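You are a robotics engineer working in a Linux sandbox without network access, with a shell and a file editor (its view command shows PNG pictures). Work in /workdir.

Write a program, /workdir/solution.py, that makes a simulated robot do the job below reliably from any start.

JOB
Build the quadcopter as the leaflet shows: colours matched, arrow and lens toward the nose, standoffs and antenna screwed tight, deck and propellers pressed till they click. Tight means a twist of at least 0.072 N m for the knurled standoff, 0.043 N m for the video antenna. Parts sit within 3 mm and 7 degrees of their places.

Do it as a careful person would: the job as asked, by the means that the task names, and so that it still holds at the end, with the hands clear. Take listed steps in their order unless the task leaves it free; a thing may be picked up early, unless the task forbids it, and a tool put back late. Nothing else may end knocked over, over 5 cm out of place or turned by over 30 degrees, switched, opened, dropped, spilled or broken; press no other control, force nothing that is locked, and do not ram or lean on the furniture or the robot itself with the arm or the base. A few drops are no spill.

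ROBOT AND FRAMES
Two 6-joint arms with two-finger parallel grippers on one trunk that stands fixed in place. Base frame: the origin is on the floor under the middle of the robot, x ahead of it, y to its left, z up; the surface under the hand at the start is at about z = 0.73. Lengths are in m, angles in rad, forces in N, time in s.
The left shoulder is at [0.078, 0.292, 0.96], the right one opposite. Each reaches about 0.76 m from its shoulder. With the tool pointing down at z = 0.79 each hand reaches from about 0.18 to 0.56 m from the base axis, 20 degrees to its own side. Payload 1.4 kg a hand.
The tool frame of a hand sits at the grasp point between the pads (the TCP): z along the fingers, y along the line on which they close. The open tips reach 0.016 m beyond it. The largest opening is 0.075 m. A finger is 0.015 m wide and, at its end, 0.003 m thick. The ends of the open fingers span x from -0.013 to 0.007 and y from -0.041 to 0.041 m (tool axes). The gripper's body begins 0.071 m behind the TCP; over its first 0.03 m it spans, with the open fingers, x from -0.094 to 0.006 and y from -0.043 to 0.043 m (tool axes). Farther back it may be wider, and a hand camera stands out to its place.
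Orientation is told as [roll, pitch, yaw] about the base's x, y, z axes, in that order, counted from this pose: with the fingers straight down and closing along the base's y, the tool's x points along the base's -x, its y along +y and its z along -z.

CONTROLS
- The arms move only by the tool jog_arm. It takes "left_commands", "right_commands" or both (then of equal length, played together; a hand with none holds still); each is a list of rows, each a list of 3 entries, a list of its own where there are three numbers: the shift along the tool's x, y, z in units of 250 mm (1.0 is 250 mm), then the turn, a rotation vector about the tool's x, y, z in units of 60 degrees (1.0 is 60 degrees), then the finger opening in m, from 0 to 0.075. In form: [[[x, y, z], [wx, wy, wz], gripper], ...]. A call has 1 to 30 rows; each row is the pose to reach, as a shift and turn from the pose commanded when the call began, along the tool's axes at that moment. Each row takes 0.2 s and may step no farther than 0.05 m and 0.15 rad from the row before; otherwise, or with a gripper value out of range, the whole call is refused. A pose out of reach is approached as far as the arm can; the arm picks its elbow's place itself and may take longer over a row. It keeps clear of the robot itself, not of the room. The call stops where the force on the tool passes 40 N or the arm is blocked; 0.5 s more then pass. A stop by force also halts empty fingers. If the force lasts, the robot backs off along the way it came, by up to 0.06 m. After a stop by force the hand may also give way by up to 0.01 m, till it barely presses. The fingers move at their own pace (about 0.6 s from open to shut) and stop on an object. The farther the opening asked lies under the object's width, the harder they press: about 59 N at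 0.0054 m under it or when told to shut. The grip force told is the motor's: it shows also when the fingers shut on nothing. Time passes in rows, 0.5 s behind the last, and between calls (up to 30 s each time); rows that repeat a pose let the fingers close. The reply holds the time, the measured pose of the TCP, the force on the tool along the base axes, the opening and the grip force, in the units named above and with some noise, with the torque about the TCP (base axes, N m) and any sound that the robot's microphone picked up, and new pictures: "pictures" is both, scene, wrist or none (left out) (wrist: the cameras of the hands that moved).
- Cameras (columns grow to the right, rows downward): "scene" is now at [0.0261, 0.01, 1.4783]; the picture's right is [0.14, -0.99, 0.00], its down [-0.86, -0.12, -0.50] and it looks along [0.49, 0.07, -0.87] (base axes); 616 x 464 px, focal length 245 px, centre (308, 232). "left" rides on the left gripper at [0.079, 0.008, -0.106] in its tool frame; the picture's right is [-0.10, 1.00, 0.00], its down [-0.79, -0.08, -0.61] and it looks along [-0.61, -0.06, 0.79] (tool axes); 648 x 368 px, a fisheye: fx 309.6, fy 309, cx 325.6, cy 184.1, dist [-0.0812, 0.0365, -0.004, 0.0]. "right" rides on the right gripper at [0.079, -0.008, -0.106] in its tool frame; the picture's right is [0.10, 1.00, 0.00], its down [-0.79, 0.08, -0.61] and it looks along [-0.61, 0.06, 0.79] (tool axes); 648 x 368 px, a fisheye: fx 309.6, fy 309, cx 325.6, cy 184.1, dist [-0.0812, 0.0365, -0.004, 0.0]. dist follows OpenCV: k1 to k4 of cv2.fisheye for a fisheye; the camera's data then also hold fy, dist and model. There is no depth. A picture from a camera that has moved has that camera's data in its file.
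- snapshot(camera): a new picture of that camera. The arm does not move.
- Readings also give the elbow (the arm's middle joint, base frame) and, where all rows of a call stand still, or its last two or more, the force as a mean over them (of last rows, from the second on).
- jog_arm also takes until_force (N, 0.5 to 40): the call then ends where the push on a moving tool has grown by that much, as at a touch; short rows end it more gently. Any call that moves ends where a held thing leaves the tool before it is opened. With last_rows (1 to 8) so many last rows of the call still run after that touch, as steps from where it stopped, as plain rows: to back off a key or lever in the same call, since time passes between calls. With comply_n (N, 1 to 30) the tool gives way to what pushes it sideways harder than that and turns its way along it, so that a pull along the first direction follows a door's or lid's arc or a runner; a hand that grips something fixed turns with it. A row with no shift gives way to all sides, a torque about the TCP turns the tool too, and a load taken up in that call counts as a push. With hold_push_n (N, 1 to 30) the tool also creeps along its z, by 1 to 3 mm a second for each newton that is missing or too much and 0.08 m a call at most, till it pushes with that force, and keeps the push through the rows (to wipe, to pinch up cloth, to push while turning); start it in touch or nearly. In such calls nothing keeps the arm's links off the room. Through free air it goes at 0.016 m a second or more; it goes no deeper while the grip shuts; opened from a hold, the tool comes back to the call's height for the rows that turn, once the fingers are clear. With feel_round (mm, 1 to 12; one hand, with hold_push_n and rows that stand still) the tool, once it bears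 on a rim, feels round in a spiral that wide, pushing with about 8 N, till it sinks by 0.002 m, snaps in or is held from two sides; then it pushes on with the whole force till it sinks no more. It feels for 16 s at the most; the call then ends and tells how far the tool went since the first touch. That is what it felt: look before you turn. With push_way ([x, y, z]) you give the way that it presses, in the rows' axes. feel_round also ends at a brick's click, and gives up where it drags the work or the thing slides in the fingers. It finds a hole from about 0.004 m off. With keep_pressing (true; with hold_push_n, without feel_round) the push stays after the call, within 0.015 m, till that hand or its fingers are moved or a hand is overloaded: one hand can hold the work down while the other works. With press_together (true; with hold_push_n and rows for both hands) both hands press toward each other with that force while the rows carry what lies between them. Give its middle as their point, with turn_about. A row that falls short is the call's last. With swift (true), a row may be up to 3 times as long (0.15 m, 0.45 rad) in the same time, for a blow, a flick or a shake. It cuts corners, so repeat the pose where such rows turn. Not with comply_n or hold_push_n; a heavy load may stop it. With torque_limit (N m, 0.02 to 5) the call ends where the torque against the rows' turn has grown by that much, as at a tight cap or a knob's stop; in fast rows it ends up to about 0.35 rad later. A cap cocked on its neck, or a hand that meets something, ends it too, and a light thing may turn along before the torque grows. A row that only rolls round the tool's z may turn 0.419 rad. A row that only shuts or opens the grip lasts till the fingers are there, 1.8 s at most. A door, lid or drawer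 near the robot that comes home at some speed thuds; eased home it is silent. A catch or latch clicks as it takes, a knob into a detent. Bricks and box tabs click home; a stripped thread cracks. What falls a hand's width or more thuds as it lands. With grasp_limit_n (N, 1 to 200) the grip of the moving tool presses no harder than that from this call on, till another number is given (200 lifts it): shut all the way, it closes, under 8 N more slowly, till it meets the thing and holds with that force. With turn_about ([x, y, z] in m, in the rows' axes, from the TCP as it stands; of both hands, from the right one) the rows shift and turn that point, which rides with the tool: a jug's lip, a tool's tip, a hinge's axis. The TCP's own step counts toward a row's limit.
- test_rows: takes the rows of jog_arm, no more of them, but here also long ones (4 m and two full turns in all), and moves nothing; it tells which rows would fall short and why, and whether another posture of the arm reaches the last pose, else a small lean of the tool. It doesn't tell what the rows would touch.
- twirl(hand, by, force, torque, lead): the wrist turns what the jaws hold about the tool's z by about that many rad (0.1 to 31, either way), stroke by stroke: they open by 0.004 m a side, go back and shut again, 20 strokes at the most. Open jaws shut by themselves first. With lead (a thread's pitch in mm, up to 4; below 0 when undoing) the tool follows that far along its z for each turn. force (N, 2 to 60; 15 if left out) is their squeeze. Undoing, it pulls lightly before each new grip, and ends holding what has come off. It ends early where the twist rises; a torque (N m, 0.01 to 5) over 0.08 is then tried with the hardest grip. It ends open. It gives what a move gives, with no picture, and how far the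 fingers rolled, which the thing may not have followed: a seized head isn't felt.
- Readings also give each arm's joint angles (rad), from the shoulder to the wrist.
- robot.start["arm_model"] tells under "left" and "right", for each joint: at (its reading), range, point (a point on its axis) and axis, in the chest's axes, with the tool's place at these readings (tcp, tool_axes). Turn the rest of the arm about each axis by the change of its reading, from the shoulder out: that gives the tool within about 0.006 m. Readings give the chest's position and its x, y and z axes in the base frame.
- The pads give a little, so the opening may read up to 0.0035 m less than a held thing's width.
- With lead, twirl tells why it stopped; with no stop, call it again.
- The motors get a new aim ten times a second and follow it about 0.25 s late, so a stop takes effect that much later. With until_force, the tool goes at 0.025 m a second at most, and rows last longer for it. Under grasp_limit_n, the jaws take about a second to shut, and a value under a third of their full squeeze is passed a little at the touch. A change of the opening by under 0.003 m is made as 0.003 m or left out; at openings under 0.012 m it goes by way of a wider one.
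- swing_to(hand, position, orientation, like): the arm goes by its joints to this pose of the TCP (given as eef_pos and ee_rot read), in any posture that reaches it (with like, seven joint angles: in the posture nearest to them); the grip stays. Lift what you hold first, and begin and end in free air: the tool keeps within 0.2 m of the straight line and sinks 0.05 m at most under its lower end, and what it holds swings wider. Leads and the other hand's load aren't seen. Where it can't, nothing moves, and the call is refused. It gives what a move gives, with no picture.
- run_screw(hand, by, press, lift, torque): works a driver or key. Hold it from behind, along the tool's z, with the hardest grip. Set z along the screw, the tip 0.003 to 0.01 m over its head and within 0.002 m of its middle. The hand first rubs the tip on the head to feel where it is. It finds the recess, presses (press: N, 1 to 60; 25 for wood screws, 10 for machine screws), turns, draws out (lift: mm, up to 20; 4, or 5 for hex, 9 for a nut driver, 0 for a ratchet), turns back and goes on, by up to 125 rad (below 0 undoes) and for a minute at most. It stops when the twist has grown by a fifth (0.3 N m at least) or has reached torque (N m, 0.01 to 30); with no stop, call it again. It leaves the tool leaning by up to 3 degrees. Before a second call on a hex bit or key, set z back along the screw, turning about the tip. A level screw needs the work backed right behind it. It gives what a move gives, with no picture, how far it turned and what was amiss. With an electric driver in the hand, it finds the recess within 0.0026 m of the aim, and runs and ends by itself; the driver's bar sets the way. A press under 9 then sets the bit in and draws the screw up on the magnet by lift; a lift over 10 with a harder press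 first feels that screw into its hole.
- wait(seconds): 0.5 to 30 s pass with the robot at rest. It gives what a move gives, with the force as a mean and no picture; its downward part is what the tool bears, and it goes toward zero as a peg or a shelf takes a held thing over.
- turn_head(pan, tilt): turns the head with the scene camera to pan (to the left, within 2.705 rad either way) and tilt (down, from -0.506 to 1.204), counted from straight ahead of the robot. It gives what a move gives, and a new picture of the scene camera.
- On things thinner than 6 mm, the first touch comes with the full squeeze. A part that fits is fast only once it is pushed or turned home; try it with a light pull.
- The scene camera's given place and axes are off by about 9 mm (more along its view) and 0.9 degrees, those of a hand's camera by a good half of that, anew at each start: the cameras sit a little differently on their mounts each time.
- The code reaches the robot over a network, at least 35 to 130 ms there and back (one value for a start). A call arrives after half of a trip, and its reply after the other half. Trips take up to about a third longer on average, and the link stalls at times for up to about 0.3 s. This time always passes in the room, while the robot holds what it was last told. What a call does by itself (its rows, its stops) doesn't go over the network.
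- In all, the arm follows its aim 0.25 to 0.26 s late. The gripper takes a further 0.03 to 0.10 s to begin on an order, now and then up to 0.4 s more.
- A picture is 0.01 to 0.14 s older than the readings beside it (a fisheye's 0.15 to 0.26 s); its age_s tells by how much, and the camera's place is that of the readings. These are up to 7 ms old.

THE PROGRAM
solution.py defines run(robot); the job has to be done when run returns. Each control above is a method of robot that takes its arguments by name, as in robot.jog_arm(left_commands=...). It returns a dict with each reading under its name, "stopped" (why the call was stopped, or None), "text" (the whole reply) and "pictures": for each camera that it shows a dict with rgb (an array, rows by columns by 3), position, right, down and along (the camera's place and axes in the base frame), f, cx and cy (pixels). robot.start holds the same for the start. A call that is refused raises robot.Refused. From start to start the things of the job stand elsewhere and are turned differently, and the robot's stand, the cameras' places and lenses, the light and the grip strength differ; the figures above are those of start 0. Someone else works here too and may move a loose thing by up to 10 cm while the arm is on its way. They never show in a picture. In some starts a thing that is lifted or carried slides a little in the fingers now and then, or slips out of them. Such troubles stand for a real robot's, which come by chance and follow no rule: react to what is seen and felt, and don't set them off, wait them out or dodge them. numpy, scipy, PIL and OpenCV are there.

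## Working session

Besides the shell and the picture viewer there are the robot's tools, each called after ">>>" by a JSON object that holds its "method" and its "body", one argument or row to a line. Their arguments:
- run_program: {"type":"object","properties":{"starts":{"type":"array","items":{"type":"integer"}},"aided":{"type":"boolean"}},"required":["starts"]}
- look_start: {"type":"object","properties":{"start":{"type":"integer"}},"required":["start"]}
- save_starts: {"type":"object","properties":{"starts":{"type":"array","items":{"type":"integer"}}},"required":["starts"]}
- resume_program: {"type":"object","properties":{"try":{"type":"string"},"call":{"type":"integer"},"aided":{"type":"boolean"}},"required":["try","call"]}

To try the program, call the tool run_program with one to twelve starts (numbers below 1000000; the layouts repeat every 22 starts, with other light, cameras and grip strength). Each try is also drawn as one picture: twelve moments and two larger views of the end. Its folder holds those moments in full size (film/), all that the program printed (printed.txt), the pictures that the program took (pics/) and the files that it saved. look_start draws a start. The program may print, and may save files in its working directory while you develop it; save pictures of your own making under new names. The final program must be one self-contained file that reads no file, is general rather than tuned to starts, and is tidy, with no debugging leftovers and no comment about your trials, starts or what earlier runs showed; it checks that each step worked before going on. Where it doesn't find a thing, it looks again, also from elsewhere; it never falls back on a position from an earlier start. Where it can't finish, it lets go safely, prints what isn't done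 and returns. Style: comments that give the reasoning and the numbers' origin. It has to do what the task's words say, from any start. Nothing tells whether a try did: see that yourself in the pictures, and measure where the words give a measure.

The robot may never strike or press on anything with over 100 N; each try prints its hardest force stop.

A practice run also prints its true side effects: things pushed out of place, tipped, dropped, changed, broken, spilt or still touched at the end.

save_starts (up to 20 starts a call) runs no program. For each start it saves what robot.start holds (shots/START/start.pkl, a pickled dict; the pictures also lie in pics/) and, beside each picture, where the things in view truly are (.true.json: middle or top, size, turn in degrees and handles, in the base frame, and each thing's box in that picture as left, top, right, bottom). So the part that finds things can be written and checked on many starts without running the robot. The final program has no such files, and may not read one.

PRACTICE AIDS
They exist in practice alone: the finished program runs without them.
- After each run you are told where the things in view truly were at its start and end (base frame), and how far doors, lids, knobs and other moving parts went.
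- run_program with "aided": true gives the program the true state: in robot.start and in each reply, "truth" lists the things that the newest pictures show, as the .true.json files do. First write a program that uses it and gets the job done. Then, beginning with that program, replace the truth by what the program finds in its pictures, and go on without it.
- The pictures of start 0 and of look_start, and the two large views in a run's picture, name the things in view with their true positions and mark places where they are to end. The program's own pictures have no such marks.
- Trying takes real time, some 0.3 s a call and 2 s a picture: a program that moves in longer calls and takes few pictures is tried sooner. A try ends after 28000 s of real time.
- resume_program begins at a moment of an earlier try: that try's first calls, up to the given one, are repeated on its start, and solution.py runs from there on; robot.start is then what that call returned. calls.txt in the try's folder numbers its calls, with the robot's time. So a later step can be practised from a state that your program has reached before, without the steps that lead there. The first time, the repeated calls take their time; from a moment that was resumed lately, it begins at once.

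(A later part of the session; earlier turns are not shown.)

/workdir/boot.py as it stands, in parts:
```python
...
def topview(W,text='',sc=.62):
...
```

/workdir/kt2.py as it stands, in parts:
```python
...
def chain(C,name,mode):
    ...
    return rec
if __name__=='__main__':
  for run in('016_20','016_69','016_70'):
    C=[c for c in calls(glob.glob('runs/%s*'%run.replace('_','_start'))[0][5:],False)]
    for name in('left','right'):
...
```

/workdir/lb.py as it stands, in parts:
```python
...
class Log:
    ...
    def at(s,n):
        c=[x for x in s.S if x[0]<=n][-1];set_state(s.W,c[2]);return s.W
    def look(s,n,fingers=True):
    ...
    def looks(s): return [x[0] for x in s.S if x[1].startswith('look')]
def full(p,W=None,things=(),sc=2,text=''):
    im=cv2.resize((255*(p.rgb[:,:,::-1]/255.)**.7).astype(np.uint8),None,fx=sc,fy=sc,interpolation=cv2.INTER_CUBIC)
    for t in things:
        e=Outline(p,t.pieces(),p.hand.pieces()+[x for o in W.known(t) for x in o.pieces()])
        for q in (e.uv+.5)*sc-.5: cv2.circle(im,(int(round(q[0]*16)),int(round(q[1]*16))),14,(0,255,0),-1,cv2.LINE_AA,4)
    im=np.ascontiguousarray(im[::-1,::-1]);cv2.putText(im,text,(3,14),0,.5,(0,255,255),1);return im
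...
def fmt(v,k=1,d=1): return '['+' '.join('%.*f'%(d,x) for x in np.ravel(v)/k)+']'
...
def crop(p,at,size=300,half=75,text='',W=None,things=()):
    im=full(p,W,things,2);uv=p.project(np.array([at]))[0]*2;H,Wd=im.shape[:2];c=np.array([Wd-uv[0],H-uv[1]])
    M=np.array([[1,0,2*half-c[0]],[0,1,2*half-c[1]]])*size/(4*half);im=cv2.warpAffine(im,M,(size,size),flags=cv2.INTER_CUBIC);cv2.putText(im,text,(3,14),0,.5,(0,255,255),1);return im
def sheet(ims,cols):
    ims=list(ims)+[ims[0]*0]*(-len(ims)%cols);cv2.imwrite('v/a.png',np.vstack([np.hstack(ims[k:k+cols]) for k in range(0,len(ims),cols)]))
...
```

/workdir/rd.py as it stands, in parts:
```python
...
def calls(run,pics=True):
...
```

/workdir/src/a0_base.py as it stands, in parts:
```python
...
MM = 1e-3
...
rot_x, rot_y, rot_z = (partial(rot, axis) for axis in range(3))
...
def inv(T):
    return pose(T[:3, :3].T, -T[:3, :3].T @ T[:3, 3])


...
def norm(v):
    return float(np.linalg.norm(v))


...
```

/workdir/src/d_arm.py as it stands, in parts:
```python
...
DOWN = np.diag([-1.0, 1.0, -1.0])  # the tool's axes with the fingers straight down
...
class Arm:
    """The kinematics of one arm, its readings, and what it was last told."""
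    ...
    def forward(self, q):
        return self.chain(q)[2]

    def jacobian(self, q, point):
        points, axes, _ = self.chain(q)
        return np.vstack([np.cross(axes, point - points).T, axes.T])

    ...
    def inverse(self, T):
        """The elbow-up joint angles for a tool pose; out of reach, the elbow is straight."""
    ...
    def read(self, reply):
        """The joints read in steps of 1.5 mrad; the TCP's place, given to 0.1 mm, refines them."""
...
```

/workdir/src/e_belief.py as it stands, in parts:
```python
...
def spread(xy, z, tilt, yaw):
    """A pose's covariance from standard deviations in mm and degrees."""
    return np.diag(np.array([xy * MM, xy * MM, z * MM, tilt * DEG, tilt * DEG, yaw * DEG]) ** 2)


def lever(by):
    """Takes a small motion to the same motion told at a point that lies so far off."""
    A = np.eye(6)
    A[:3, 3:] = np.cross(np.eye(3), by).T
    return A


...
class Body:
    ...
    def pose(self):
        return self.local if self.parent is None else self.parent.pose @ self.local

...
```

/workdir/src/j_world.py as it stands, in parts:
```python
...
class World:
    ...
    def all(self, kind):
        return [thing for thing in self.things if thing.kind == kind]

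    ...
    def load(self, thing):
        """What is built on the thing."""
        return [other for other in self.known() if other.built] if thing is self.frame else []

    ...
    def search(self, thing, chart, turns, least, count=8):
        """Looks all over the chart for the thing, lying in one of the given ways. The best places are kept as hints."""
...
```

```bash
cd /workdir && ./py - <<'E'
exec(open('lb.py').read())
for run in ('011_start1','008_start1'):
    C=calls(run,False)
    for i,c in enumerate(C):
        if c[0]=='swing_to' or (i and C[i-1][0]=='swing_to'):
            r=c[2]
            if isinstance(r,str): print(i,r[:200]);continue
            h=c[1].get('hand') or ('left' if 'left_commands' in c[1] else 'right');arm=Arm(h,r)
            s=''
            if c[0]=='swing_to':
                o=c[1]['orientation'];T=pose(rot_z(o[2])@rot_y(o[1])@rot_x(o[0])@DOWN,c[1]['position']);s=fmt(arm.inverse(T)-arm.q,1e-3,0)+fmt(np.array(c[1]['position'])*1000)
            print(i,c[0],h,'%.1f'%r['clock'],fmt(np.array(r[h+'_eef_pos'])*1000),fmt(arm.q,1,3),s,r['text'][:80].split('clock')[0])
E
```

```text
72 swing_to right 70.8 [351.7 -196.5 878.7] [0.355 0.410 1.745 1.026 1.609 0.045] [7 9 6 -6 7 8][350.1 -195.7 874.8] 
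73 swing_to right 71.6 [351.0 -196.1 876.5] [0.360 0.416 1.747 1.023 1.616 0.049] [5 6 6 -6 3 7][349.4 -195.4 873.2] 
74 swing_to right 72.4 [351.2 -194.8 875.5] [0.364 0.417 1.749 1.018 1.617 0.052] [4 8 8 -4 6 7][348.8 -195.0 871.7] 
75 swing_to right 73.1 [350.2 -194.8 874.0] [0.365 0.415 1.757 1.010 1.616 0.054] [7 13 2 1 9 8][348.1 -194.7 870.1] 
76 swing_to right 73.9 [349.2 -194.4 872.5] [0.370 0.419 1.759 1.009 1.623 0.058] [4 12 3 -1 5 7][347.4 -194.4 868.6] 
77 swing_to right 74.7 [348.6 -194.0 870.8] [0.372 0.420 1.766 1.002 1.623 0.059] [5 14 -1 3 8 9][346.7 -194.1 867.0] 
78 swing_to right 75.4 [347.6 -193.5 869.0] [0.377 0.425 1.768 1.001 1.630 0.065] [3 12 1 1 5 6][346.0 -193.8 865.5] 
79 swing_to right 76.2 [347.4 -193.8 868.1] [0.377 0.425 1.772 0.997 1.630 0.065] [6 15 -0 2 7 9][345.3 -193.5 863.9] 
80 swing_to right 77.0 [345.1 -193.3 864.7] [0.383 0.438 1.772 1.000 1.634 0.068] [4 5 3 -4 7 8][344.6 -193.2 862.4] 
81 swing_to right 77.7 [345.9 -193.0 864.2] [0.383 0.438 1.772 0.996 1.634 0.068] [7 8 6 -3 10 11][343.8 -192.9 860.9] 
49 swing_to left 89.2 [329.8 201.3 898.6] [0.305 0.271 1.845 1.035 1.573 0.312] [3 -9 4 -5 -2 -4][330.0 200.0 900.0] 
50 swing_to right 90.3 [331.9 -200.6 899.9] [0.307 0.271 1.839 1.034 1.574 0.304] [1 -8 10 -4 -3 4][330.0 -200.0 900.0] 
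51 jog_arm left 91.4 [305.0 205.5 882.0] [0.339 0.315 1.885 1.073 1.614 0.346]  
```

```bash
cd /workdir && cat > kt3.py <<'E'
exec(open('kt2.py').read().split("if __name__")[0])
import pickle,os
if not os.path.exists('v/chain.pkl'):
    D={}
    for run in('016_20','016_21','016_69','016_70'):
        C=[c for c in calls(glob.glob('runs/%s*'%run.replace('_','_start'))[0][5:],False)]
        for name in('left','right'):
            rec=chain(C,name,0)
            for r in rec:
                r['name']=name;arm=r.pop('arm');r['J']=arm.jacobian(r['q'],arm.forward(r['q'])[:3,3]);r['T']=arm.forward(r['q']);r['z']=r['T'][2,3]
            D[run,name]=rec
    pickle.dump(D,open('v/chain.pkl','wb'))
D=pickle.load(open('v/chain.pkl','rb'))
# consecutive short moves: change of (aim-q) regressed on change of direction
def direction(r,j):
    dl=np.diff(r['A'][:,j]);dl=dl[np.abs(dl)>3e-4]
    if not len(dl): return 0
    s=np.sign(dl[-1]);tot=0
    for d in dl[::-1]:
        if np.sign(d)!=s: break
        tot+=abs(d)
    return s*tot
for j in range(6):
  for key in ('016_20','016_69','016_70'):
    X=[];y=[]
    for name in('left','right'):
      rec=D[key,name]
      for a,b in zip(rec,rec[1:]):
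        if a['seg']!=b['seg'] or max(abs(a['F'][2]),abs(b['F'][2]))>2.2: continue
        if np.abs(b['q']-b['q0']).max()>.25 or np.abs(a['q']-a['q0']).max()>.25: continue
        sa,sb=direction(a,j),direction(b,j)
        if abs(a['q'][j]-a['q0'][j])<.004 or abs(b['q'][j]-b['q0'][j])<.004: continue
        X.append([np.sign(sb)-np.sign(sa),(np.sign(sb)-np.sign(sa))*abs(b['load'][j])]);y.append((b['A'][-1,j]-b['q'][j])-(a['A'][-1,j]-a['q'][j]))
    X=np.array(X);y=np.array(y)
    if len(y)<5: continue
    k=2 if j==1 else 1;w=np.linalg.lstsq(X[:,:k],y,rcond=None)[0];res=y-X[:,:k]@w
    print('j%d'%(j+1),key,len(y),(X[:,0]!=0).sum(),fmt(w,1e-3,2),'same %.1f rev %.1f'%(res[X[:,0]==0].std()*1e3/1.41,res[X[:,0]!=0].std()*1e3/1.41))
E
./py kt3.py
```

```text
j1 016_20 15 12 [1.72] same 3.2 rev 0.6
j1 016_69 11 9 [1.64] same 0.2 rev 1.5
j1 016_70 11 10 [1.35] same 0.0 rev 0.8
j2 016_20 69 24 [19.37 -0.83] same 3.9 rev 5.3
j2 016_69 82 26 [13.67 0.12] same 4.6 rev 6.5
j2 016_70 65 19 [15.18 -0.22] same 4.6 rev 6.0
j3 016_20 93 58 [2.30] same 4.7 rev 7.4
j3 016_69 111 68 [4.20] same 4.5 rev 6.5
j3 016_70 85 51 [2.81] same 4.3 rev 5.6
j4 016_20 128 78 [2.06] same 4.3 rev 6.4
j4 016_69 170 106 [2.34] same 4.8 rev 6.0
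j4 016_70 121 71 [2.05] same 3.5 rev 5.4
j5 016_20 6 1 [3.55] same 2.3 rev 0.0
j5 016_69 7 4 [-0.21] same 2.8 rev 1.0
j5 016_70 9 4 [5.16] same 3.1 rev 0.8
j6 016_20 12 4 [-0.88] same 2.9 rev 0.7
j6 016_69 7 3 [1.55] same 2.0 rev 2.0
j6 016_70 7 2 [4.10] same 3.5 rev 0.0
```

```bash
cd /workdir && cat > kt4.py <<'E'
exec(open('kt3.py').read().split("# consecutive")[0])
from scipy.optimize import minimize
for rec in D.values():
    for r in rec:
        p=r['T'][:3,3];r['G']=np.linalg.solve(r['J'],lever(p-np.array([.4,0,.8])))  # joint change for an offset told at a fixed point
        r['size']=norm(r['A'][-1]-r['A'][0]);r['free']=abs(r['F'][2])<2.4 or r['z']>.85 and r['size']>.3
        r['W']=lever(np.array([.4,0,.8])-p)
def run(th,report=False):
    t=th[:6]*1e-3;tl=th[6]*1e-3;sg=np.abs(th[7:13])*1e-3;q0,q1,r0,r1=np.abs(th[13:17]);big=th[17];cart=abs(th[18])*1e-3;ll=0;E=[];n=0
    for rec in D.values():
        seg=-1
        for r in rec:
            if r['seg']!=seg: seg=r['seg'];d=np.zeros(6);P=r['W']@spread(4,4,.5,.5)@r['W'].T
            s=min(r['size'],1.5);a=np.sqrt(q0**2+q1**2*s);b=np.sqrt(r0**2+r1**2*s);P=P+r['W']@spread(a,a,b,b)@r['W'].T
            if not r['free'] or r['q'][2]<.5: continue
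            G=r['G'];off=G@d;tr=t+np.array([0,tl,0,0,0,0])*np.abs(r['load']);q=r['q0']
            for A in r['A'][1:][-8:]: q=np.minimum(np.maximum(q,A+off-tr),A+off+tr)
            mv=np.abs(q-r['q0'])>1e-9;mv2=np.abs(r['q']-r['q0'])>.002;e=r['q']-q
            H=G*(mv|mv2)[:,None];Ji=np.linalg.inv(r['J'])[:,:3]*(mv|mv2)[:,None]
            R=np.diag(np.where(mv|mv2,(sg*(big if r['size']>.3 else 1))**2,.0008**2))+Ji@Ji.T*cart**2;S=H@P@H.T+R;Si=np.linalg.inv(S);m=e@Si@e
            ll+=(6+6)*np.log1p(m/6)/2+np.linalg.slogdet(S)[1]/2;n+=1
            w=12/(6+m);S=H@P@H.T+R/min(w,1);K=P@H.T@np.linalg.inv(S);d=d+K@e;P=P-K@H@P
            if r['size']<.3 and mv.any(): E.append(np.r_[r['J'][:3]@e,r['size']])
    if report:
        E=np.array(E)*1e3
        for lo,hi in((0,60),(60,120),(120,300)):
            x=E[(E[:,3]>lo)&(E[:,3]<=hi),:3];print(lo,hi,len(x),'rms',fmt(np.sqrt((x**2).mean(0)),1,2),'mad',fmt(1.48*np.median(np.abs(x),axis=0),1,2),'>2.5: %.2f'%(np.linalg.norm(x[:,:2],axis=1)>2.5).mean())
    return ll/n
th=np.r_[4,4.6,5,4,4,3,.9, 2,3,3,3,2.5,3, .2,.3,.02,.03,1.3,.3]
print(run(th,True))
import time;t0=time.time()
sc=np.r_[np.ones(6),.15,np.ones(6)*.6,.07,.1,.01,.015,.25,.15]
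best=run(th)
for it in range(4):
    for i in range(len(th)):
        for sgn in(1,-1):
            moved_=False
            for _ in range(3):
                x=th.copy();x[i]+=sgn*sc[i];v=run(x)
                if v<best-1e-4: th,best,moved_=x,v,True
                else: break
            if moved_: break
    sc*=.6;print(it,'%.0f s'%(time.time()-t0),best,fmt(th,1,2))
run(th,True)
E
./py kt4.py
```

```text
0 60 593 rms [1.20 1.01 1.82] mad [1.18 0.96 1.30] >2.5: 0.07
60 120 163 rms [1.39 1.37 2.50] mad [1.18 1.30 2.41] >2.5: 0.20
120 300 416 rms [1.25 1.08 1.86] mad [1.15 1.03 1.52] >2.5: 0.10
-31.546597530150773
0 28 s -31.98895241205772 [3.00 5.60 6.00 4.00 6.00 6.00 0.90 1.40 2.40 2.40 3.00 2.50 2.40 0.13 0.30 0.03 0.01 1.05 0.45]
1 55 s -32.055963215854106 [3.00 5.60 6.60 4.60 6.00 5.40 0.90 1.04 2.40 1.68 3.00 2.86 2.04 0.09 0.30 0.02 0.01 1.05 0.54]
2 81 s -32.06433588461052 [3.00 5.60 6.60 4.60 6.00 5.40 0.90 1.04 2.40 1.46 3.00 2.86 2.04 0.04 0.26 0.02 0.02 1.05 0.54]
3 103 s -32.06694118307188 [3.00 5.60 6.38 4.60 6.00 5.40 0.90 1.04 2.40 1.46 3.00 2.86 2.04 0.04 0.26 0.02 0.02 1.05 0.57]
0 60 583 rms [1.16 0.95 1.72] mad [1.09 0.93 1.17] >2.5: 0.07
60 120 163 rms [1.14 1.19 2.06] mad [1.04 0.99 1.83] >2.5: 0.15
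120 300 416 rms [1.26 1.00 1.70] mad [1.11 0.93 1.20] >2.5: 0.08
```

```bash
cd /workdir && ./py - <<'E'
exec(open('lb.py').read())
L=Log('016_20');ims=[]
for n in (815,824):
    W,h,p=L.look(n);a=W.all('antenna')[0];print(fmt(a.middle,MM),fmt(a.pose[:3,2],1,2),fmt(h.pose[:3,3],MM),fmt(h.pose[:3,:3].T,1,2),h.gap)
    ims.append(cv2.resize(full(p,W,[a]),None,fx=.6,fy=.6))
W=L.at(815);t=topview(W,'',.62);ims.append(cv2.resize(t,ims[0].shape[1::-1]))
ims.append(cv2.resize(cv2.imread(sorted(glob.glob('runs/016_start20/film/*'))[-2]),ims[0].shape[1::-1]))
sheet(ims,2)
E
```

```text
[476.8 -387.8 772.0] [-0.01 0.01 1.00] [480.7 -385.5 853.7] [-0.10 -0.86 0.50 -0.99 0.10 -0.01 -0.04 -0.50 -0.86] 0.022
[476.3 -386.5 773.8] [-0.01 0.01 1.00] [473.3 -387.4 848.2] [-1.00 -0.04 -0.01 -0.04 1.00 0.02 0.01 0.02 -1.00] 0.022
```

View /workdir/v/a.png

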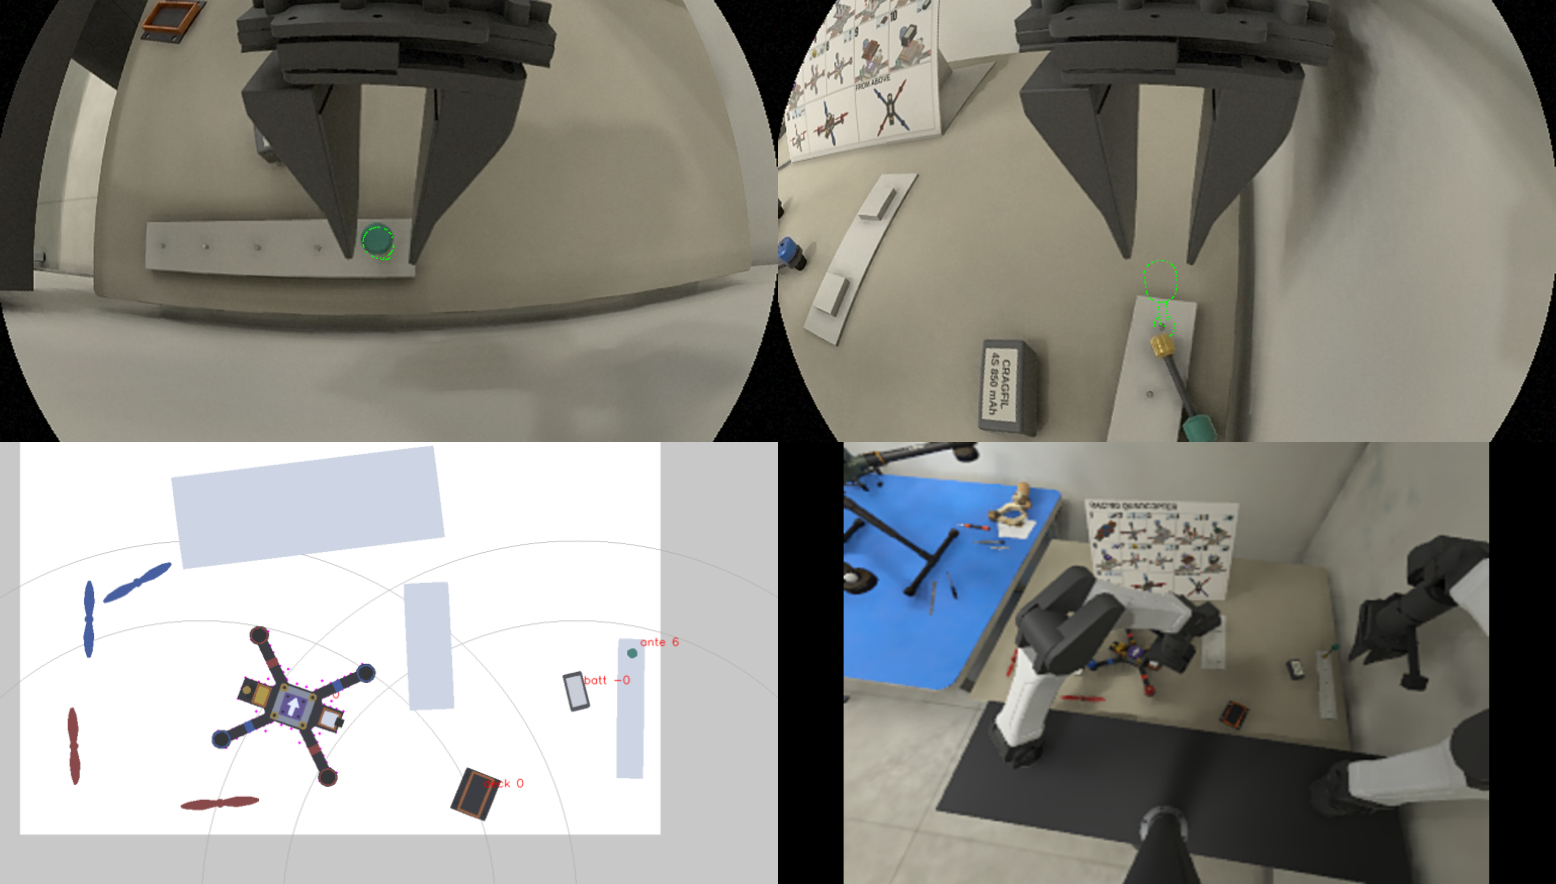

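```bash
cd /workdir && ./lq 016_69 256 300 110 | grep -v "fit clamp\|fit frame\|frame at"; echo; ./lq 016_69 342 440 110 | grep -v "fit clamp\|fit frame" | head -70
```

```text
256 descended 1 [0.0 -0.8 -0.7] F [-0.8 -1.7 1.1]
257 gripped, gap 10.7 of 12.0
261 fit standoff q0.32 n49 [0.0 0.0 0.0][0.0 0.0 0.0]
261 fit standoff q0.38 n57 [0.0 0.0 0.0][0.0 0.0 0.0]
261 fit standoff q0.34 n49 [0.0 0.0 0.0][0.0 0.0 0.0]
261 fit standoff q0.23 n65 [0.0 0.0 0.0][0.0 0.0 0.0]
261 fit standoff q0.24 n52 [0.0 0.0 0.0][0.0 0.0 0.0]
261 fit standoff q0.23 n69 [0.0 0.0 0.0][0.0 0.0 0.0]
261 fit standoff q0.13 n52 [0.0 0.0 0.0][0.0 0.0 0.0]
261 fit standoff q0.20 n63 [0.0 0.0 0.0][0.0 0.0 0.0]
261 TROUBLE the standoff isn't in the fingers as it was
261 STEP standoff cpu 78
264 fit standoff q0.30 n50 [0.0 0.0 0.0][0.0 0.0 0.0]
264 fit standoff q0.37 n58 [0.0 0.0 0.0][0.0 0.0 0.0]
264 fit standoff q0.33 n66 [0.0 0.0 0.0][0.0 0.0 0.0]
264 fit standoff q0.25 n67 [0.0 0.0 0.0][0.0 0.0 0.0]
264 fit standoff q0.20 n60 [0.0 0.0 0.0][0.0 0.0 0.0]
264 fit standoff q0.22 n69 [0.0 0.0 0.0][0.0 0.0 0.0]
264 fit standoff q0.14 n48 [0.0 0.0 0.0][0.0 0.0 0.0]
264 fit standoff q0.22 n64 [0.0 0.0 0.0][0.0 0.0 0.0]
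267 look_at [388 172 750]
276 missing []
276 plan standoff [387 174 748] left lean 0 cost 2.4 to 18 [397 -23 754] pad [-0.0 -1.5 30.3] w 12
278 fit standoff q0.71 n59 [1.2 0.2 0.6][0.1 -0.3 8.0]
281 descended 2 [0.1 0.2 -2.2] F [0.2 -0.1 0.9]
282 gripped, gap 10.4 of 12.0
286 fit standoff q0.57 n59 [-1.0 -0.0 -0.3][0.3 0.5 1.4]
286 off seat [0.9 -0.9 29.8][0.1 -0.3 -1.5]
289 at [0.5 1.2 4.7] F [-0.5 0.7 0.5]
290 at [0.7 1.4 2.0] F [-2.4 1.8 2.9]
290 lowered True
294 fit standoff q0.72 n61 [-1.1 0.6 -1.6][-0.3 -0.8 2.7]
294 sits False [0.4 0.5 -2.3][128.5 125.5 -0.7]
294 TROUBLE the standoff doesn't sit right
294 STEP standoff cpu 87
294 plan standoff [398 -22 770] right lean 52 cost 37.9 to None [356 54 736] pad [-3.3 -3.3 6.3] w 12
299 fit standoff q0.59 n74 SHIFT [1.4 4.3 0.2][0.2 -0.4 0.5]

342 descended 1 [0.4 1.4 -0.3] F [0.1 0.2 1.0]
343 gripped, gap 10.4 of 12.0
346 fit standoff q0.63 n58 [-0.1 -0.4 -0.4][0.5 -0.7 0.8]
346 off seat [15.4 9.8 29.0][-0.0 -1.2 0.0]
349 at [1.4 -0.1 7.0] F [0.1 0.1 2.8]
353 at [-0.4 -0.5 5.8] F [0.6 -0.6 0.9]
355 fit standoff q0.64 n59 [0.1 0.1 -0.3][-0.2 0.3 0.9]
355 off seat [-2.5 0.3 13.2][-0.0 0.4 -1.0]
357 at [-1.1 -0.1 2.3] F [1.0 -1.2 4.1]
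358 at [-1.1 0.0 2.0] F [-3.0 2.9 2.0]
358 lowered True
362 frame at [361.1 -54.5 730.4] -90.3
362 fit standoff q0.66 n58 [-0.0 -0.6 -0.7][0.3 -1.1 0.8]
362 sits True [-1.0 -0.5 2.6][0.2 -0.9 -0.6]
362 fit standoff q0.67 n58 [0.7 0.2 0.3][0.2 -0.4 0.2]
366 frame at [360.7 -53.9 730.4] -90.4
369 pushed 4 F [0.2 1.9 3.1] M [-0.02 -0.08 0.04] miss [1.1 -0.6 -0.9][-0.5 -0.3 0.2] gap 10.7 turned 0.0
374 frame at [360.4 -53.5 730.4] -90.5
377 pushed 4 F [1.0 0.6 3.4] M [0.00 -0.07 0.02] miss [1.4 -0.9 -0.9][-0.5 -0.4 0.1] gap 10.7 turned 3.6
383 pushed 4 F [1.6 1.5 2.3] M [-0.01 -0.04 0.02] miss [1.5 -1.3 -1.3][-0.7 -0.4 0.2] gap 11.1 turned 7.3
388 frame at [360.0 -53.1 730.4] -90.6
391 pushed 4 F [2.7 1.5 4.1] M [-0.06 -0.03 0.04] miss [2.4 -2.4 -0.7][-0.7 -0.5 -0.2] gap 10.7 turned 10.9
397 pushed 4 F [1.2 0.0 2.0] M [-0.03 -0.05 0.03] miss [1.8 -2.7 -0.8][-0.6 -0.7 0.3] gap 10.7 turned 14.6
402 frame at [360.0 -53.0 730.4] -90.7
405 pushed 4 F [0.3 0.8 2.9] M [-0.05 -0.11 0.07] miss [1.8 -1.5 -1.1][-0.7 -0.6 0.3] gap 10.7 turned 18.2
411 pushed 4 F [2.3 2.8 1.7] M [-0.04 0.00 0.06] miss [2.7 -2.9 -1.2][-1.0 -0.6 0.2] gap 11.1 turned 21.9
416 frame at [360.2 -52.9 730.4] -90.6
419 leant 10 F [0.3 -0.6 9.9] moved [-2.2 0.3 -2.0]
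420 STOP stopped in row 6 (right hand): the torque grew by the amount asked; the commanded pose is now the mea
420 pushed 10 F [0.1 -0.9 1.0] M [0.03 -0.06 0.04] miss [-0.2 0.3 -0.3][-0.3 0.3 18.4] gap 10.4 turned 25.5
423 STEP standoff cpu 106
423 plan standoff [367 -341 736] right lean 0 cost 20.3 to None [366 106 736] pad [3.3 -3.3 14.1] w 12
426 fit standoff q0.10 n63 [0.0 0.0 0.0][0.0 0.0 0.0]
426 fit standoff q0.10 n26 [0.0 0.0 0.0][0.0 0.0 0.0]
426 TROUBLE the standoff isn't where it was
426 STEP standoff cpu 108
427 look_at [367 -341 736]
434 missing []
434 plan standoff [297 -333 736] right lean 8 cost 20.0 to None [326 -286 736] pad [2.3 -2.3 14.1] w 12
436 fit standoff q0.75 n66 [-0.5 -0.4 0.3][0.1 0.1 -0.5]
438 descended 1 [2.4 -1.0 0.1] F [0.1 -0.8 1.3]
439 gripped, gap 10.7 of 12.0
```

```bash
cd /workdir && ./lq 016_69 548 680 110 | grep -v "fit clamp\|fit frame\|frame at\|fit standoff" | head -70;  ./lq 016_69 728 825 110 | grep "plan\|TROU\|SOUND\|look_\|missing\|lowered"; ./lq 016_69 955 990 110 | grep -v "fit clamp\|fit frame\|frame at" | tail -12
```

```text
548 STEP standoff cpu 130
548 plan standoff [566 -386 738] right lean 30 cost 26.5 to None [366 106 736] pad [0.0 -6.1 18.0] w 36
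557 descended 3 [2.5 0.5 1.6] F [-2.6 0.3 2.9]
558 gripped, gap 35.2 of 36.0
565 descended 1 [2.0 1.1 0.9] F [-0.6 -0.5 3.3]
570 plan standoff [353 110 736] right lean 37 cost 12.1 to None [389 171 730] pad [3.3 -3.3 14.1] w 12
575 descended 1 [1.5 0.7 -0.3] F [-0.7 -2.8 1.3]
576 gripped, gap 10.7 of 12.0
580 TROUBLE the standoff isn't in the fingers as it was
580 STEP standoff cpu 136
582 SOUND thud
583 look_at [389 170 836]
592 missing []
592 plan standoff [388 171 748] left lean 0 cost 2.7 to 18 [339 -29 754] pad [1.5 0.0 30.3] w 12
598 descended 1 [1.5 -0.9 1.4] F [-0.4 -0.3 0.6]
599 gripped, gap 10.4 of 12.0
603 off seat [2.3 1.3 35.0][-0.6 -3.9 -0.0]
606 at [1.6 -1.1 10.6] F [3.0 -2.3 6.8]
609 at [0.1 0.5 10.4] F [0.4 -0.4 5.6]
611 off seat [-2.3 2.0 16.5][0.3 0.1 1.7]
613 at [-1.0 -0.8 11.1] F [2.1 -1.4 8.9]
616 at [0.4 0.5 11.1] F [-0.4 -0.1 3.4]
619 at [-0.3 0.2 11.1] F [0.5 0.6 6.0]
621 off seat [-1.0 4.0 13.9][0.4 0.5 0.3]
623 at [0.1 -0.7 11.3] F [1.7 -3.0 5.7]
627 at [0.1 -1.0 11.5] F [-0.2 0.4 5.5]
630 at [-2.2 3.1 7.7] F [-2.9 1.9 1.7]
632 off seat [-1.8 3.8 14.1][-1.7 -1.1 1.0]
634 at [-1.1 1.1 11.5] F [-0.3 -0.4 5.2]
637 at [1.0 -0.6 11.3] F [2.9 -2.2 6.6]
640 at [0.0 1.1 11.5] F [-1.6 1.0 4.4]
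642 off seat [1.2 2.1 16.4][0.1 0.7 -0.8]
644 at [2.7 0.3 12.2] F [0.3 -0.5 5.1]
644 TROUBLE the standoff doesn't go on
644 STEP standoff cpu 147
653 descended 3 [-0.6 1.3 7.6] F [-1.1 1.6 10.8]
658 plan standoff [350 112 748] left lean 0 cost 2.4 to 22 [337 -26 754] pad [-0.0 -1.5 30.3] w 12
662 descended 1 [1.7 -0.9 1.3] F [-0.8 -0.2 1.4]
663 gripped, gap 10.4 of 12.0
667 off seat [0.4 -0.0 30.4][-0.8 1.1 -1.2]
669 at [0.1 -0.7 2.7] F [0.2 0.9 0.4]
670 at [-0.1 -0.6 1.7] F [-2.3 1.1 3.8]
670 lowered True
674 sits True [0.3 -0.2 2.3][1.4 1.3 -1.5]
679 pushed 4 F [2.0 -1.4 3.7] M [0.01 0.06 0.00] miss [-1.3 -1.4 -0.8][0.0 0.5 0.3] gap 11.1 turned 0.0
729 plan standoff [698 -255 736] right lean 45 cost 27.0 to None [384 154 736] pad [-3.3 -3.3 27.0] w 12
749 plan standoff [391 173 736] left lean 45 cost 13.4 to None [399 401 730] pad [-2.3 -2.3 27.0] w 12
769 plan standoff [402 397 748] left lean 0 cost 3.3 to 13 [386 -74 754] pad [1.5 0.0 30.3] w 12
822 TROUBLE the standoff doesn't go on
982 lowered True
986 sits True [0.5 -0.3 -1.6][0.3 -0.5 0.8]
986 STEP antenna cpu 202
986 plan antenna [581 -424 768] right lean 22 cost 9.0 to None [419 -329 730] pad [0.0 0.0 62.1] w 15
989 TROUBLE the antenna isn't where it was
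989 STEP antenna cpu 204
989 look_at [581 -424 768]
990 CRASH Traceback (most recent call last):
990 STEP antenna cpu 205
990 look_at [581 -424 768]
990 CRASH Traceback (most recent call last):
990 STEP withdraw cpu 205
```

```bash
cd /workdir && ./lq 016_69 592 604 110 | grep "fit standoff";./lq 016_69 769 822 110 | grep -v "fit clamp\|fit frame\|frame at" | head -24; ./py - <<'E'
exec(open('lb.py').read())
L=Log('016_69');ims=[]
for n in [x for x in L.looks() if 592<=x<=612 or 644<=x<=668 or 766<=x<=790]:
    W,h,p=L.look(n);t=h.held or min(W.all('standoff'),key=lambda t:norm(t.middle-h.pose[:3,3]))
    ims.append(crop(p,t.middle,300,50,str(n),W,[t]))
sheet(ims,5)
E
```

```text
595 fit standoff q0.73 n60 [0.2 0.3 0.2][0.1 -0.1 -0.7]
603 fit standoff q0.72 n66 SHIFT [2.5 1.9 -5.0][-2.5 -2.6 -0.3]
769 fit standoff q0.78 n41 [0.8 0.4 -0.1][-0.0 0.0 0.1]
769 plan standoff [402 397 748] left lean 0 cost 3.3 to 13 [386 -74 754] pad [1.5 0.0 30.3] w 12
772 fit standoff q0.73 n60 [1.4 0.3 -0.1][-0.2 0.4 -0.6]
774 descended 1 [0.3 0.4 1.0] F [0.8 0.7 0.8]
775 gripped, gap 10.4 of 12.0
778 fit standoff q0.60 n57 SHIFT [1.4 -0.5 -1.0][0.4 15.9 -0.2]
778 off seat [1.2 4.8 28.2][6.6 -14.6 0.4]
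781 at [1.8 -0.8 8.2] F [1.4 -2.2 2.6]
784 at [-1.2 -1.2 8.0] F [1.7 -0.6 3.9]
786 fit standoff q0.60 n59 SHIFT [0.5 -0.0 -0.9][0.7 -3.6 0.4]
786 off seat [-1.4 2.6 10.9][-0.4 3.8 -0.6]
789 at [-0.1 1.6 8.6] F [3.2 -1.3 5.4]
793 at [-0.1 0.8 8.3] F [-1.0 2.0 5.3]
796 at [0.9 -0.7 8.4] F [-0.4 0.1 5.0]
798 fit standoff q0.56 n59 [0.1 0.1 -0.4][-0.3 -0.7 0.4]
798 off seat [-0.3 2.6 12.1][-0.2 0.6 -0.3]
800 at [-0.1 -1.4 9.2] F [0.1 1.3 3.2]
803 at [-1.0 -0.3 9.5] F [2.2 -2.1 5.0]
807 at [-1.5 0.5 9.2] F [2.1 -1.4 5.7]
809 fit standoff q0.62 n62 [-0.3 0.1 0.6][-0.1 0.2 0.3]
809 off seat [-4.3 3.6 10.3][0.6 0.2 -0.5]
812 at [0.5 -0.1 8.8] F [0.1 1.0 4.8]
815 at [0.4 0.7 8.5] F [0.7 0.5 4.7]
818 at [1.1 -0.7 8.8] F [0.8 0.5 4.6]
```

View /workdir/v/a.png

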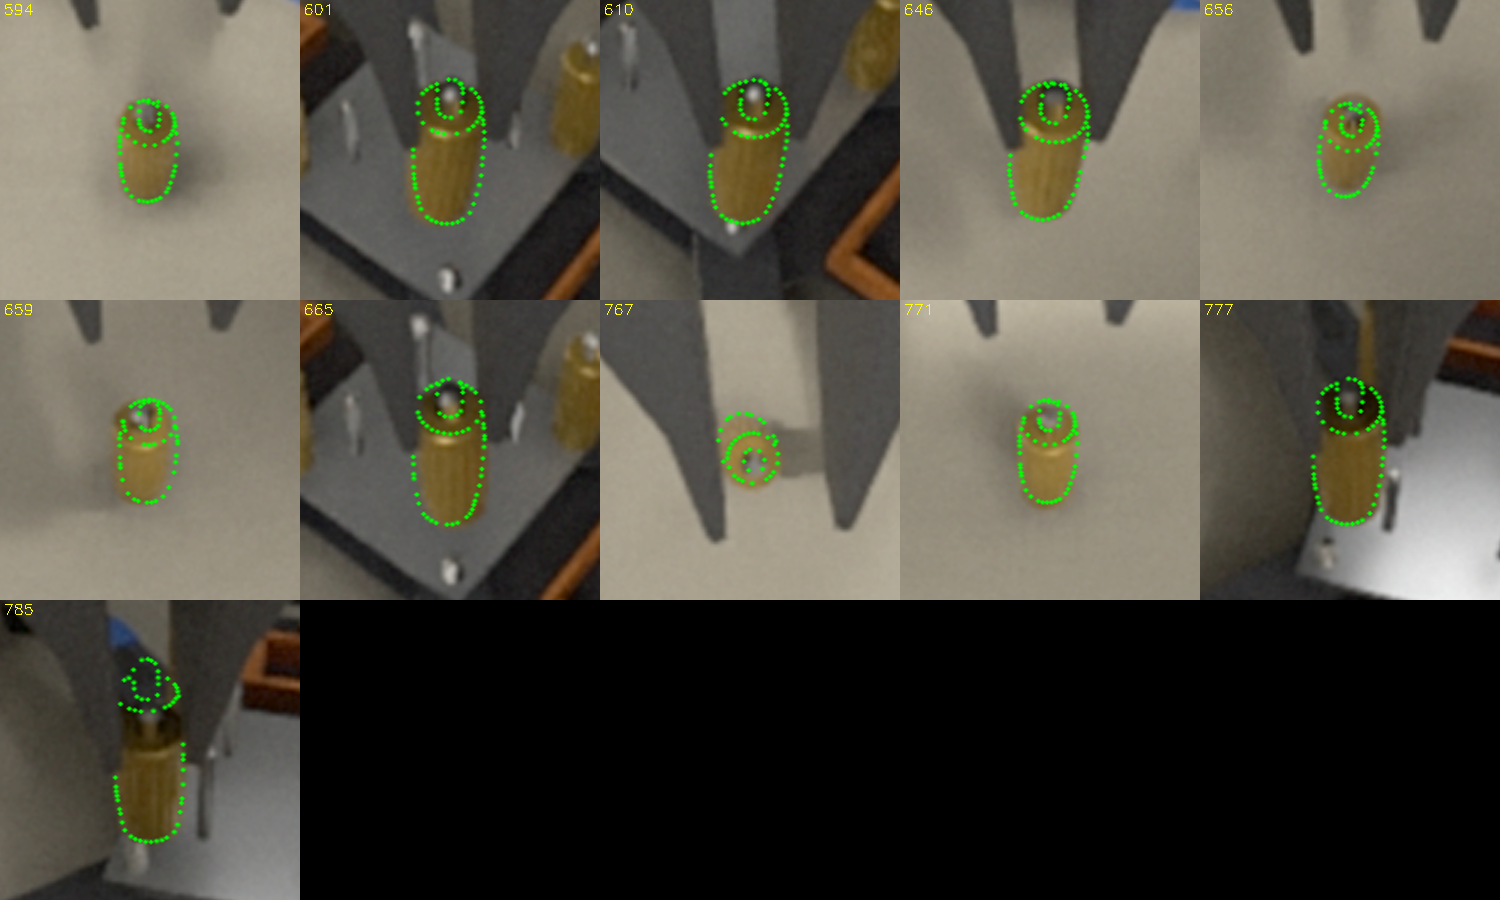

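```bash
cd /workdir && cat > e1.py <<'E'
import re,glob
for f in sorted(glob.glob('runs/01[246]_start*/log.txt')):
    held=None;out=[];n=0
    for l in open(f):
        m=re.search(r' plan ([a-z ]+) \[',l)
        if m: kind=m[1]
        if 'gripped' in l: held=kind
        if 'descended' in l or 'lowered True' in l or 'TROUBLE' in l: held=None
        m=held and re.search(r'fit %s q(\S+) n\d+ (SHIFT)? *\[(.*)\]\[(.*)\]'%held,l)
        if m:
            d=[float(x) for x in (m[3]+' '+m[4]).split()];n+=1
            if max(map(abs,d[:3]))>2 or abs(d[4])>4: out.append('%s:%s q%s [%s][%s]'%(l.split()[0],held[:3]+held.split()[-1][0],m[1],m[3],m[4]))
    print(f[5:-8],n,'; '.join(out))
E
./py e1.py; grep -il "slid\|slip" runs/*/printed.txt | head
```

```text
012_start44 0 
012_start45 0 
012_start46 0 
012_start49 0 
012_start57 0 
012_start58 0 
012_start60 0 
012_start61 0 
014_start44 0 
014_start57 0 
014_start58 0 
016_start20 46 
016_start21 4 125:blua q0.59 [-4.0 0.3 -3.0][-2.1 -0.8 2.0]
016_start69 68 103:reda q0.77 [-4.3 -4.0 -2.2][1.6 -0.6 -2.8]; 113:reda q0.83 [-2.0 -1.1 -3.7][-0.3 2.5 -0.8]; 150:blua q0.72 [0.0 -1.3 -2.5][1.7 1.1 -0.5]; 442:stas q0.60 [0.1 0.4 1.0][0.1 -4.9 1.0]; 603:stas q0.72 [2.5 1.9 -5.0][-2.5 -2.6 -0.3]; 778:stas q0.60 [1.4 -0.5 -1.0][0.4 15.9 -0.2]; 820:stas q0.54 [-0.5 0.2 0.8][0.0 -5.2 0.3]; 820:stas q0.54 [-0.5 0.3 0.6][-0.5 -5.3 0.6]
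016_start70 34 182:stas q0.76 [3.1 -0.3 -5.0][-0.0 -0.6 0.0]
```

```bash
cd /workdir && cat src/a0_base.py | sed -n 1,97p | grep -n "^def \|^import\|^from\|^[A-Z]* =" ; sed -n 1,153p src/g_find.py | grep -n "def \|class "; grep -n "astray" src/*.py mock.py devtail.py
```

```text
1:from functools import cached_property, lru_cache, partial
3:import cv2
4:import numpy as np
5:from scipy.linalg import block_diag
6:from scipy.spatial import ConvexHull
7:from scipy.spatial.transform import Rotation
9:MM = 1e-3
10:DEG = np.pi / 180
11:UP = np.array([0.0, 0.0, 1.0])
18:def rot(axis, a):
29:def rot_of(vector):
33:def vector_of(R):
37:def pose(R=None, p=(0, 0, 0)):
44:def inv(T):
48:def apply(T, points):
52:def shifted(T, by):
56:def raised(T, by):
60:def moved(T, step):
65:def step_between(A, B):
70:def norm(v):
74:def unit(v):
78:def distances(A, B):
83:def wrap(a):
87:def yaw_of(T):
91:def angle_between(a, b):
95:def swing(a, b):
13:def heights(shape, T, x, y):
21:def resting(shape, R):
27:def pattern(shape, T):
45:class Chart:
46:    def __init__(self, pictures, low=(0.08, -0.72), high=(1.04, 0.72)):
54:    def blend(self, image_of, level=0, unseen=0.0):
67:    def layer(self, paint, level):
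73:    def taken(self, things, paint=None):
83:    def bound(self, table):
88:    def places(self, kind, shape, R, known, count):
122:    def table(self):
133:def find_leaflet(pictures):
src/d_arm.py:39:        self.astray = False  # whether the robot has changed its aim by itself
src/d_arm.py:132:        self.aim = self.aim + np.clip(np.abs(miss) / 0.012, 0.8 if self.astray else 0.3, 0.8) * miss
src/d_arm.py:133:        self.astray = False
src/l_drive.py:56:                arm.astray |= reply["short"]
src/l_drive.py:70:            if free and (hand.arm.astray or not self.restless):
src/l_drive.py:96:            hand.arm.astray = True
```

```bash
cd /workdir && cat mock.py; sed -n 1,14p src/a0_base.py; cat t2.py
```

```text
# kinematic mock: perfect knowledge, no pictures; checks planning on surveyed layouts
exec(open('boot.py').read())
class Fake:
    class Refused(Exception): pass
    def __init__(s):
        s.start=pickle.load(open('shots/0/start.pkl','rb'));s.arms={n:Arm(n,s.start) for n in('left','right')};s.t=0;s.calls=0;s.pics=0
        for a in s.arms.values(): a.gap=.075
    def reply(s):
        r={'stopped':None,'text':'','pictures':{},'clock':s.t}
        for n,a in s.arms.items():
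            r.update({n+'_joint angles':np.insert(a.q,2,0),n+'_eef_pos':a.forward(a.q)[:3,3],n+'_finger_gap':a.gap,n+'_finger_force':0,n+'_ft_force':[0,0,0],n+'_wrist_torque':[0,0,0]})
        return r
    def wait(s,seconds): s.t+=seconds;s.calls+=1;return s.reply()
    def jog_arm(s,**kw):
        s.calls+=1
        for n,a in s.arms.items():
            rows=kw.get(n+'_commands')
            if not rows: continue
            T0=a.forward(a.aim);last=T0
            for p,w,g in rows:
                T=T0@pose(rot_of(np.array(w)*60*DEG),np.array(p)*.25);d=step_between(last,T);assert norm(d[:3])<.05 and norm(d[3:])<.15;last=T
                a.aim=a.inverse(T);tr=a.trail(a.q);a.q=np.clip(a.q,a.aim-tr,a.aim+tr)
                assert (a.q>JOINT_LOW).all() and (a.q<JOINT_HIGH).all(),a.q
                s.check(n,a)
            a.gap=g if g>0 else s.width-.001;s.t+=.2*len(rows)+.5
        return s.reply()
    def check(s,n,a):
        h=s.B.hands[n=='right']
        if s.B.task and s.B.task.built and not s.B.task.fast and s.B.task.kind in SCREWED and a.gap<.02: return
        T=h.pose_at(a.q);key=(h.held,tuple(np.round(t.pose[:2,3],3).tobytes() for t in s.B.world.known(h.held)))
        if getattr(s,'key',None)!=key: s.key=key;s.ground=s.B.world.ground(h.held)
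        P=apply(T,SKIN[:,:3]+np.outer(SKIN[:,3],(0,max(a.gap,h.arm.opening,.005)/2+.001,0)));c=s.ground.cells(P);d=(s.ground.top[c]*1e-4+TABLE-P[:,2])
        if d.max()>.004: s.hits.append((round(d.max()*1000),P[d.argmax()].round(2).tolist()))
class Mock(Builder):
    def look(s,hand): s.robot.pics+=1;s.present()
    def sight(s,*a): return True
    def find(s,*a): pass
    def sits(s,*a): return True
    def slide(s,hand,thing,grip,by): s.log.append('slide%.0f'%(norm(by)*1000));super().slide(hand,thing,grip,by);thing.local=pose(thing.local[:3,:3],thing.local[:3,3])
    def best_stroke(s,thing,gap): r=super().best_stroke(thing,gap);s.log.append('%s%.1f'%(r[0].name[0].upper(),r[2]));s.robot.width=PINCHES[thing.kind][0][2]*MM;return r
    def bend(s,*a): return np.zeros(6)
    def twist(s,hand,thing,by,force,**o): r=super().twist(hand,thing,by,force,**o);r['stopped']=bool(o);return r
    def check_hold(s,*a): pass
    def press(s,*a): return True
    def grasp(s,thing,weigh):
        def w(p):
            plan=weigh(p);s.robot.width=plan.width
            if plan.hand: s.log.append('%s%.0f/%.0f%s'%(plan.hand.name[0],np.degrees(np.arccos(-(thing.pose@plan.grip)[2,2])),plan.cost,'' if plan.number is not None else '>'))
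            return plan
        return super().grasp(thing,w)
if __name__=='__main__':
  World.observe=lambda *a:None
  for st in map(int,sys.argv[1:]):
    R=Fake();B=R.B=Mock(R);set_state(B.world,pickle.load(open(f'v/w{st}.pkl','rb')));B.present();W=B.world;t0=time.time();out=[]
    for k,T,lean in truth(st):
        t=next((t for t in W.all(k) if not t.found),None)
        if t and len(W.all(k))==1: t.put(None,T,STILL);t.found=True
    for step in ['frame']+[k for k in STEPS for _ in range(KINDS[k])]:
        B.log=[];R.hits=[]
        try:
            if step=='frame': B.place_frame();B.log.append('site %s %.0f'%(W.site[:2,3],yaw_of(W.site)/DEG))
            elif any(t.found and not t.built for t in W.all(step)): B.advance(step)
        except Trouble as e:
            B.log.append('TROUBLE '+str(e));B.task=None
            for h in B.hands:
                if h.held: B.let_go(h)
        out.append(step.split()[-1][:5]+':'+' '.join(B.log)+(' HIT%s'%(max(R.hits),) if R.hits else ''))
    print(st,'cpu',round(time.time()-t0),'robot',round(R.t),R.calls,R.pics,' | '.join(out),flush=True)
from functools import cached_property, lru_cache, partial

import cv2
import numpy as np
from scipy.linalg import block_diag
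from scipy.spatial import ConvexHull
from scipy.spatial.transform import Rotation

MM = 1e-3
DEG = np.pi / 180
UP = np.array([0.0, 0.0, 1.0])


# ---------------------------------------------------------------------------
exec(open('boot.py').read())
for s in map(int,sys.argv[1:]):
    W,pics=load(s);t=time.time();W.take_stock(pics);print(s,round(time.time()-t),"near %.3f y %.3f leaf %.3f|"%(W.table[0]-.352,W.table[1],W.leaflet.pose[0,3]),compare(W,s),flush=True)
    pickle.dump(state(W),open(f'v/w{s}.pkl','wb'))
```

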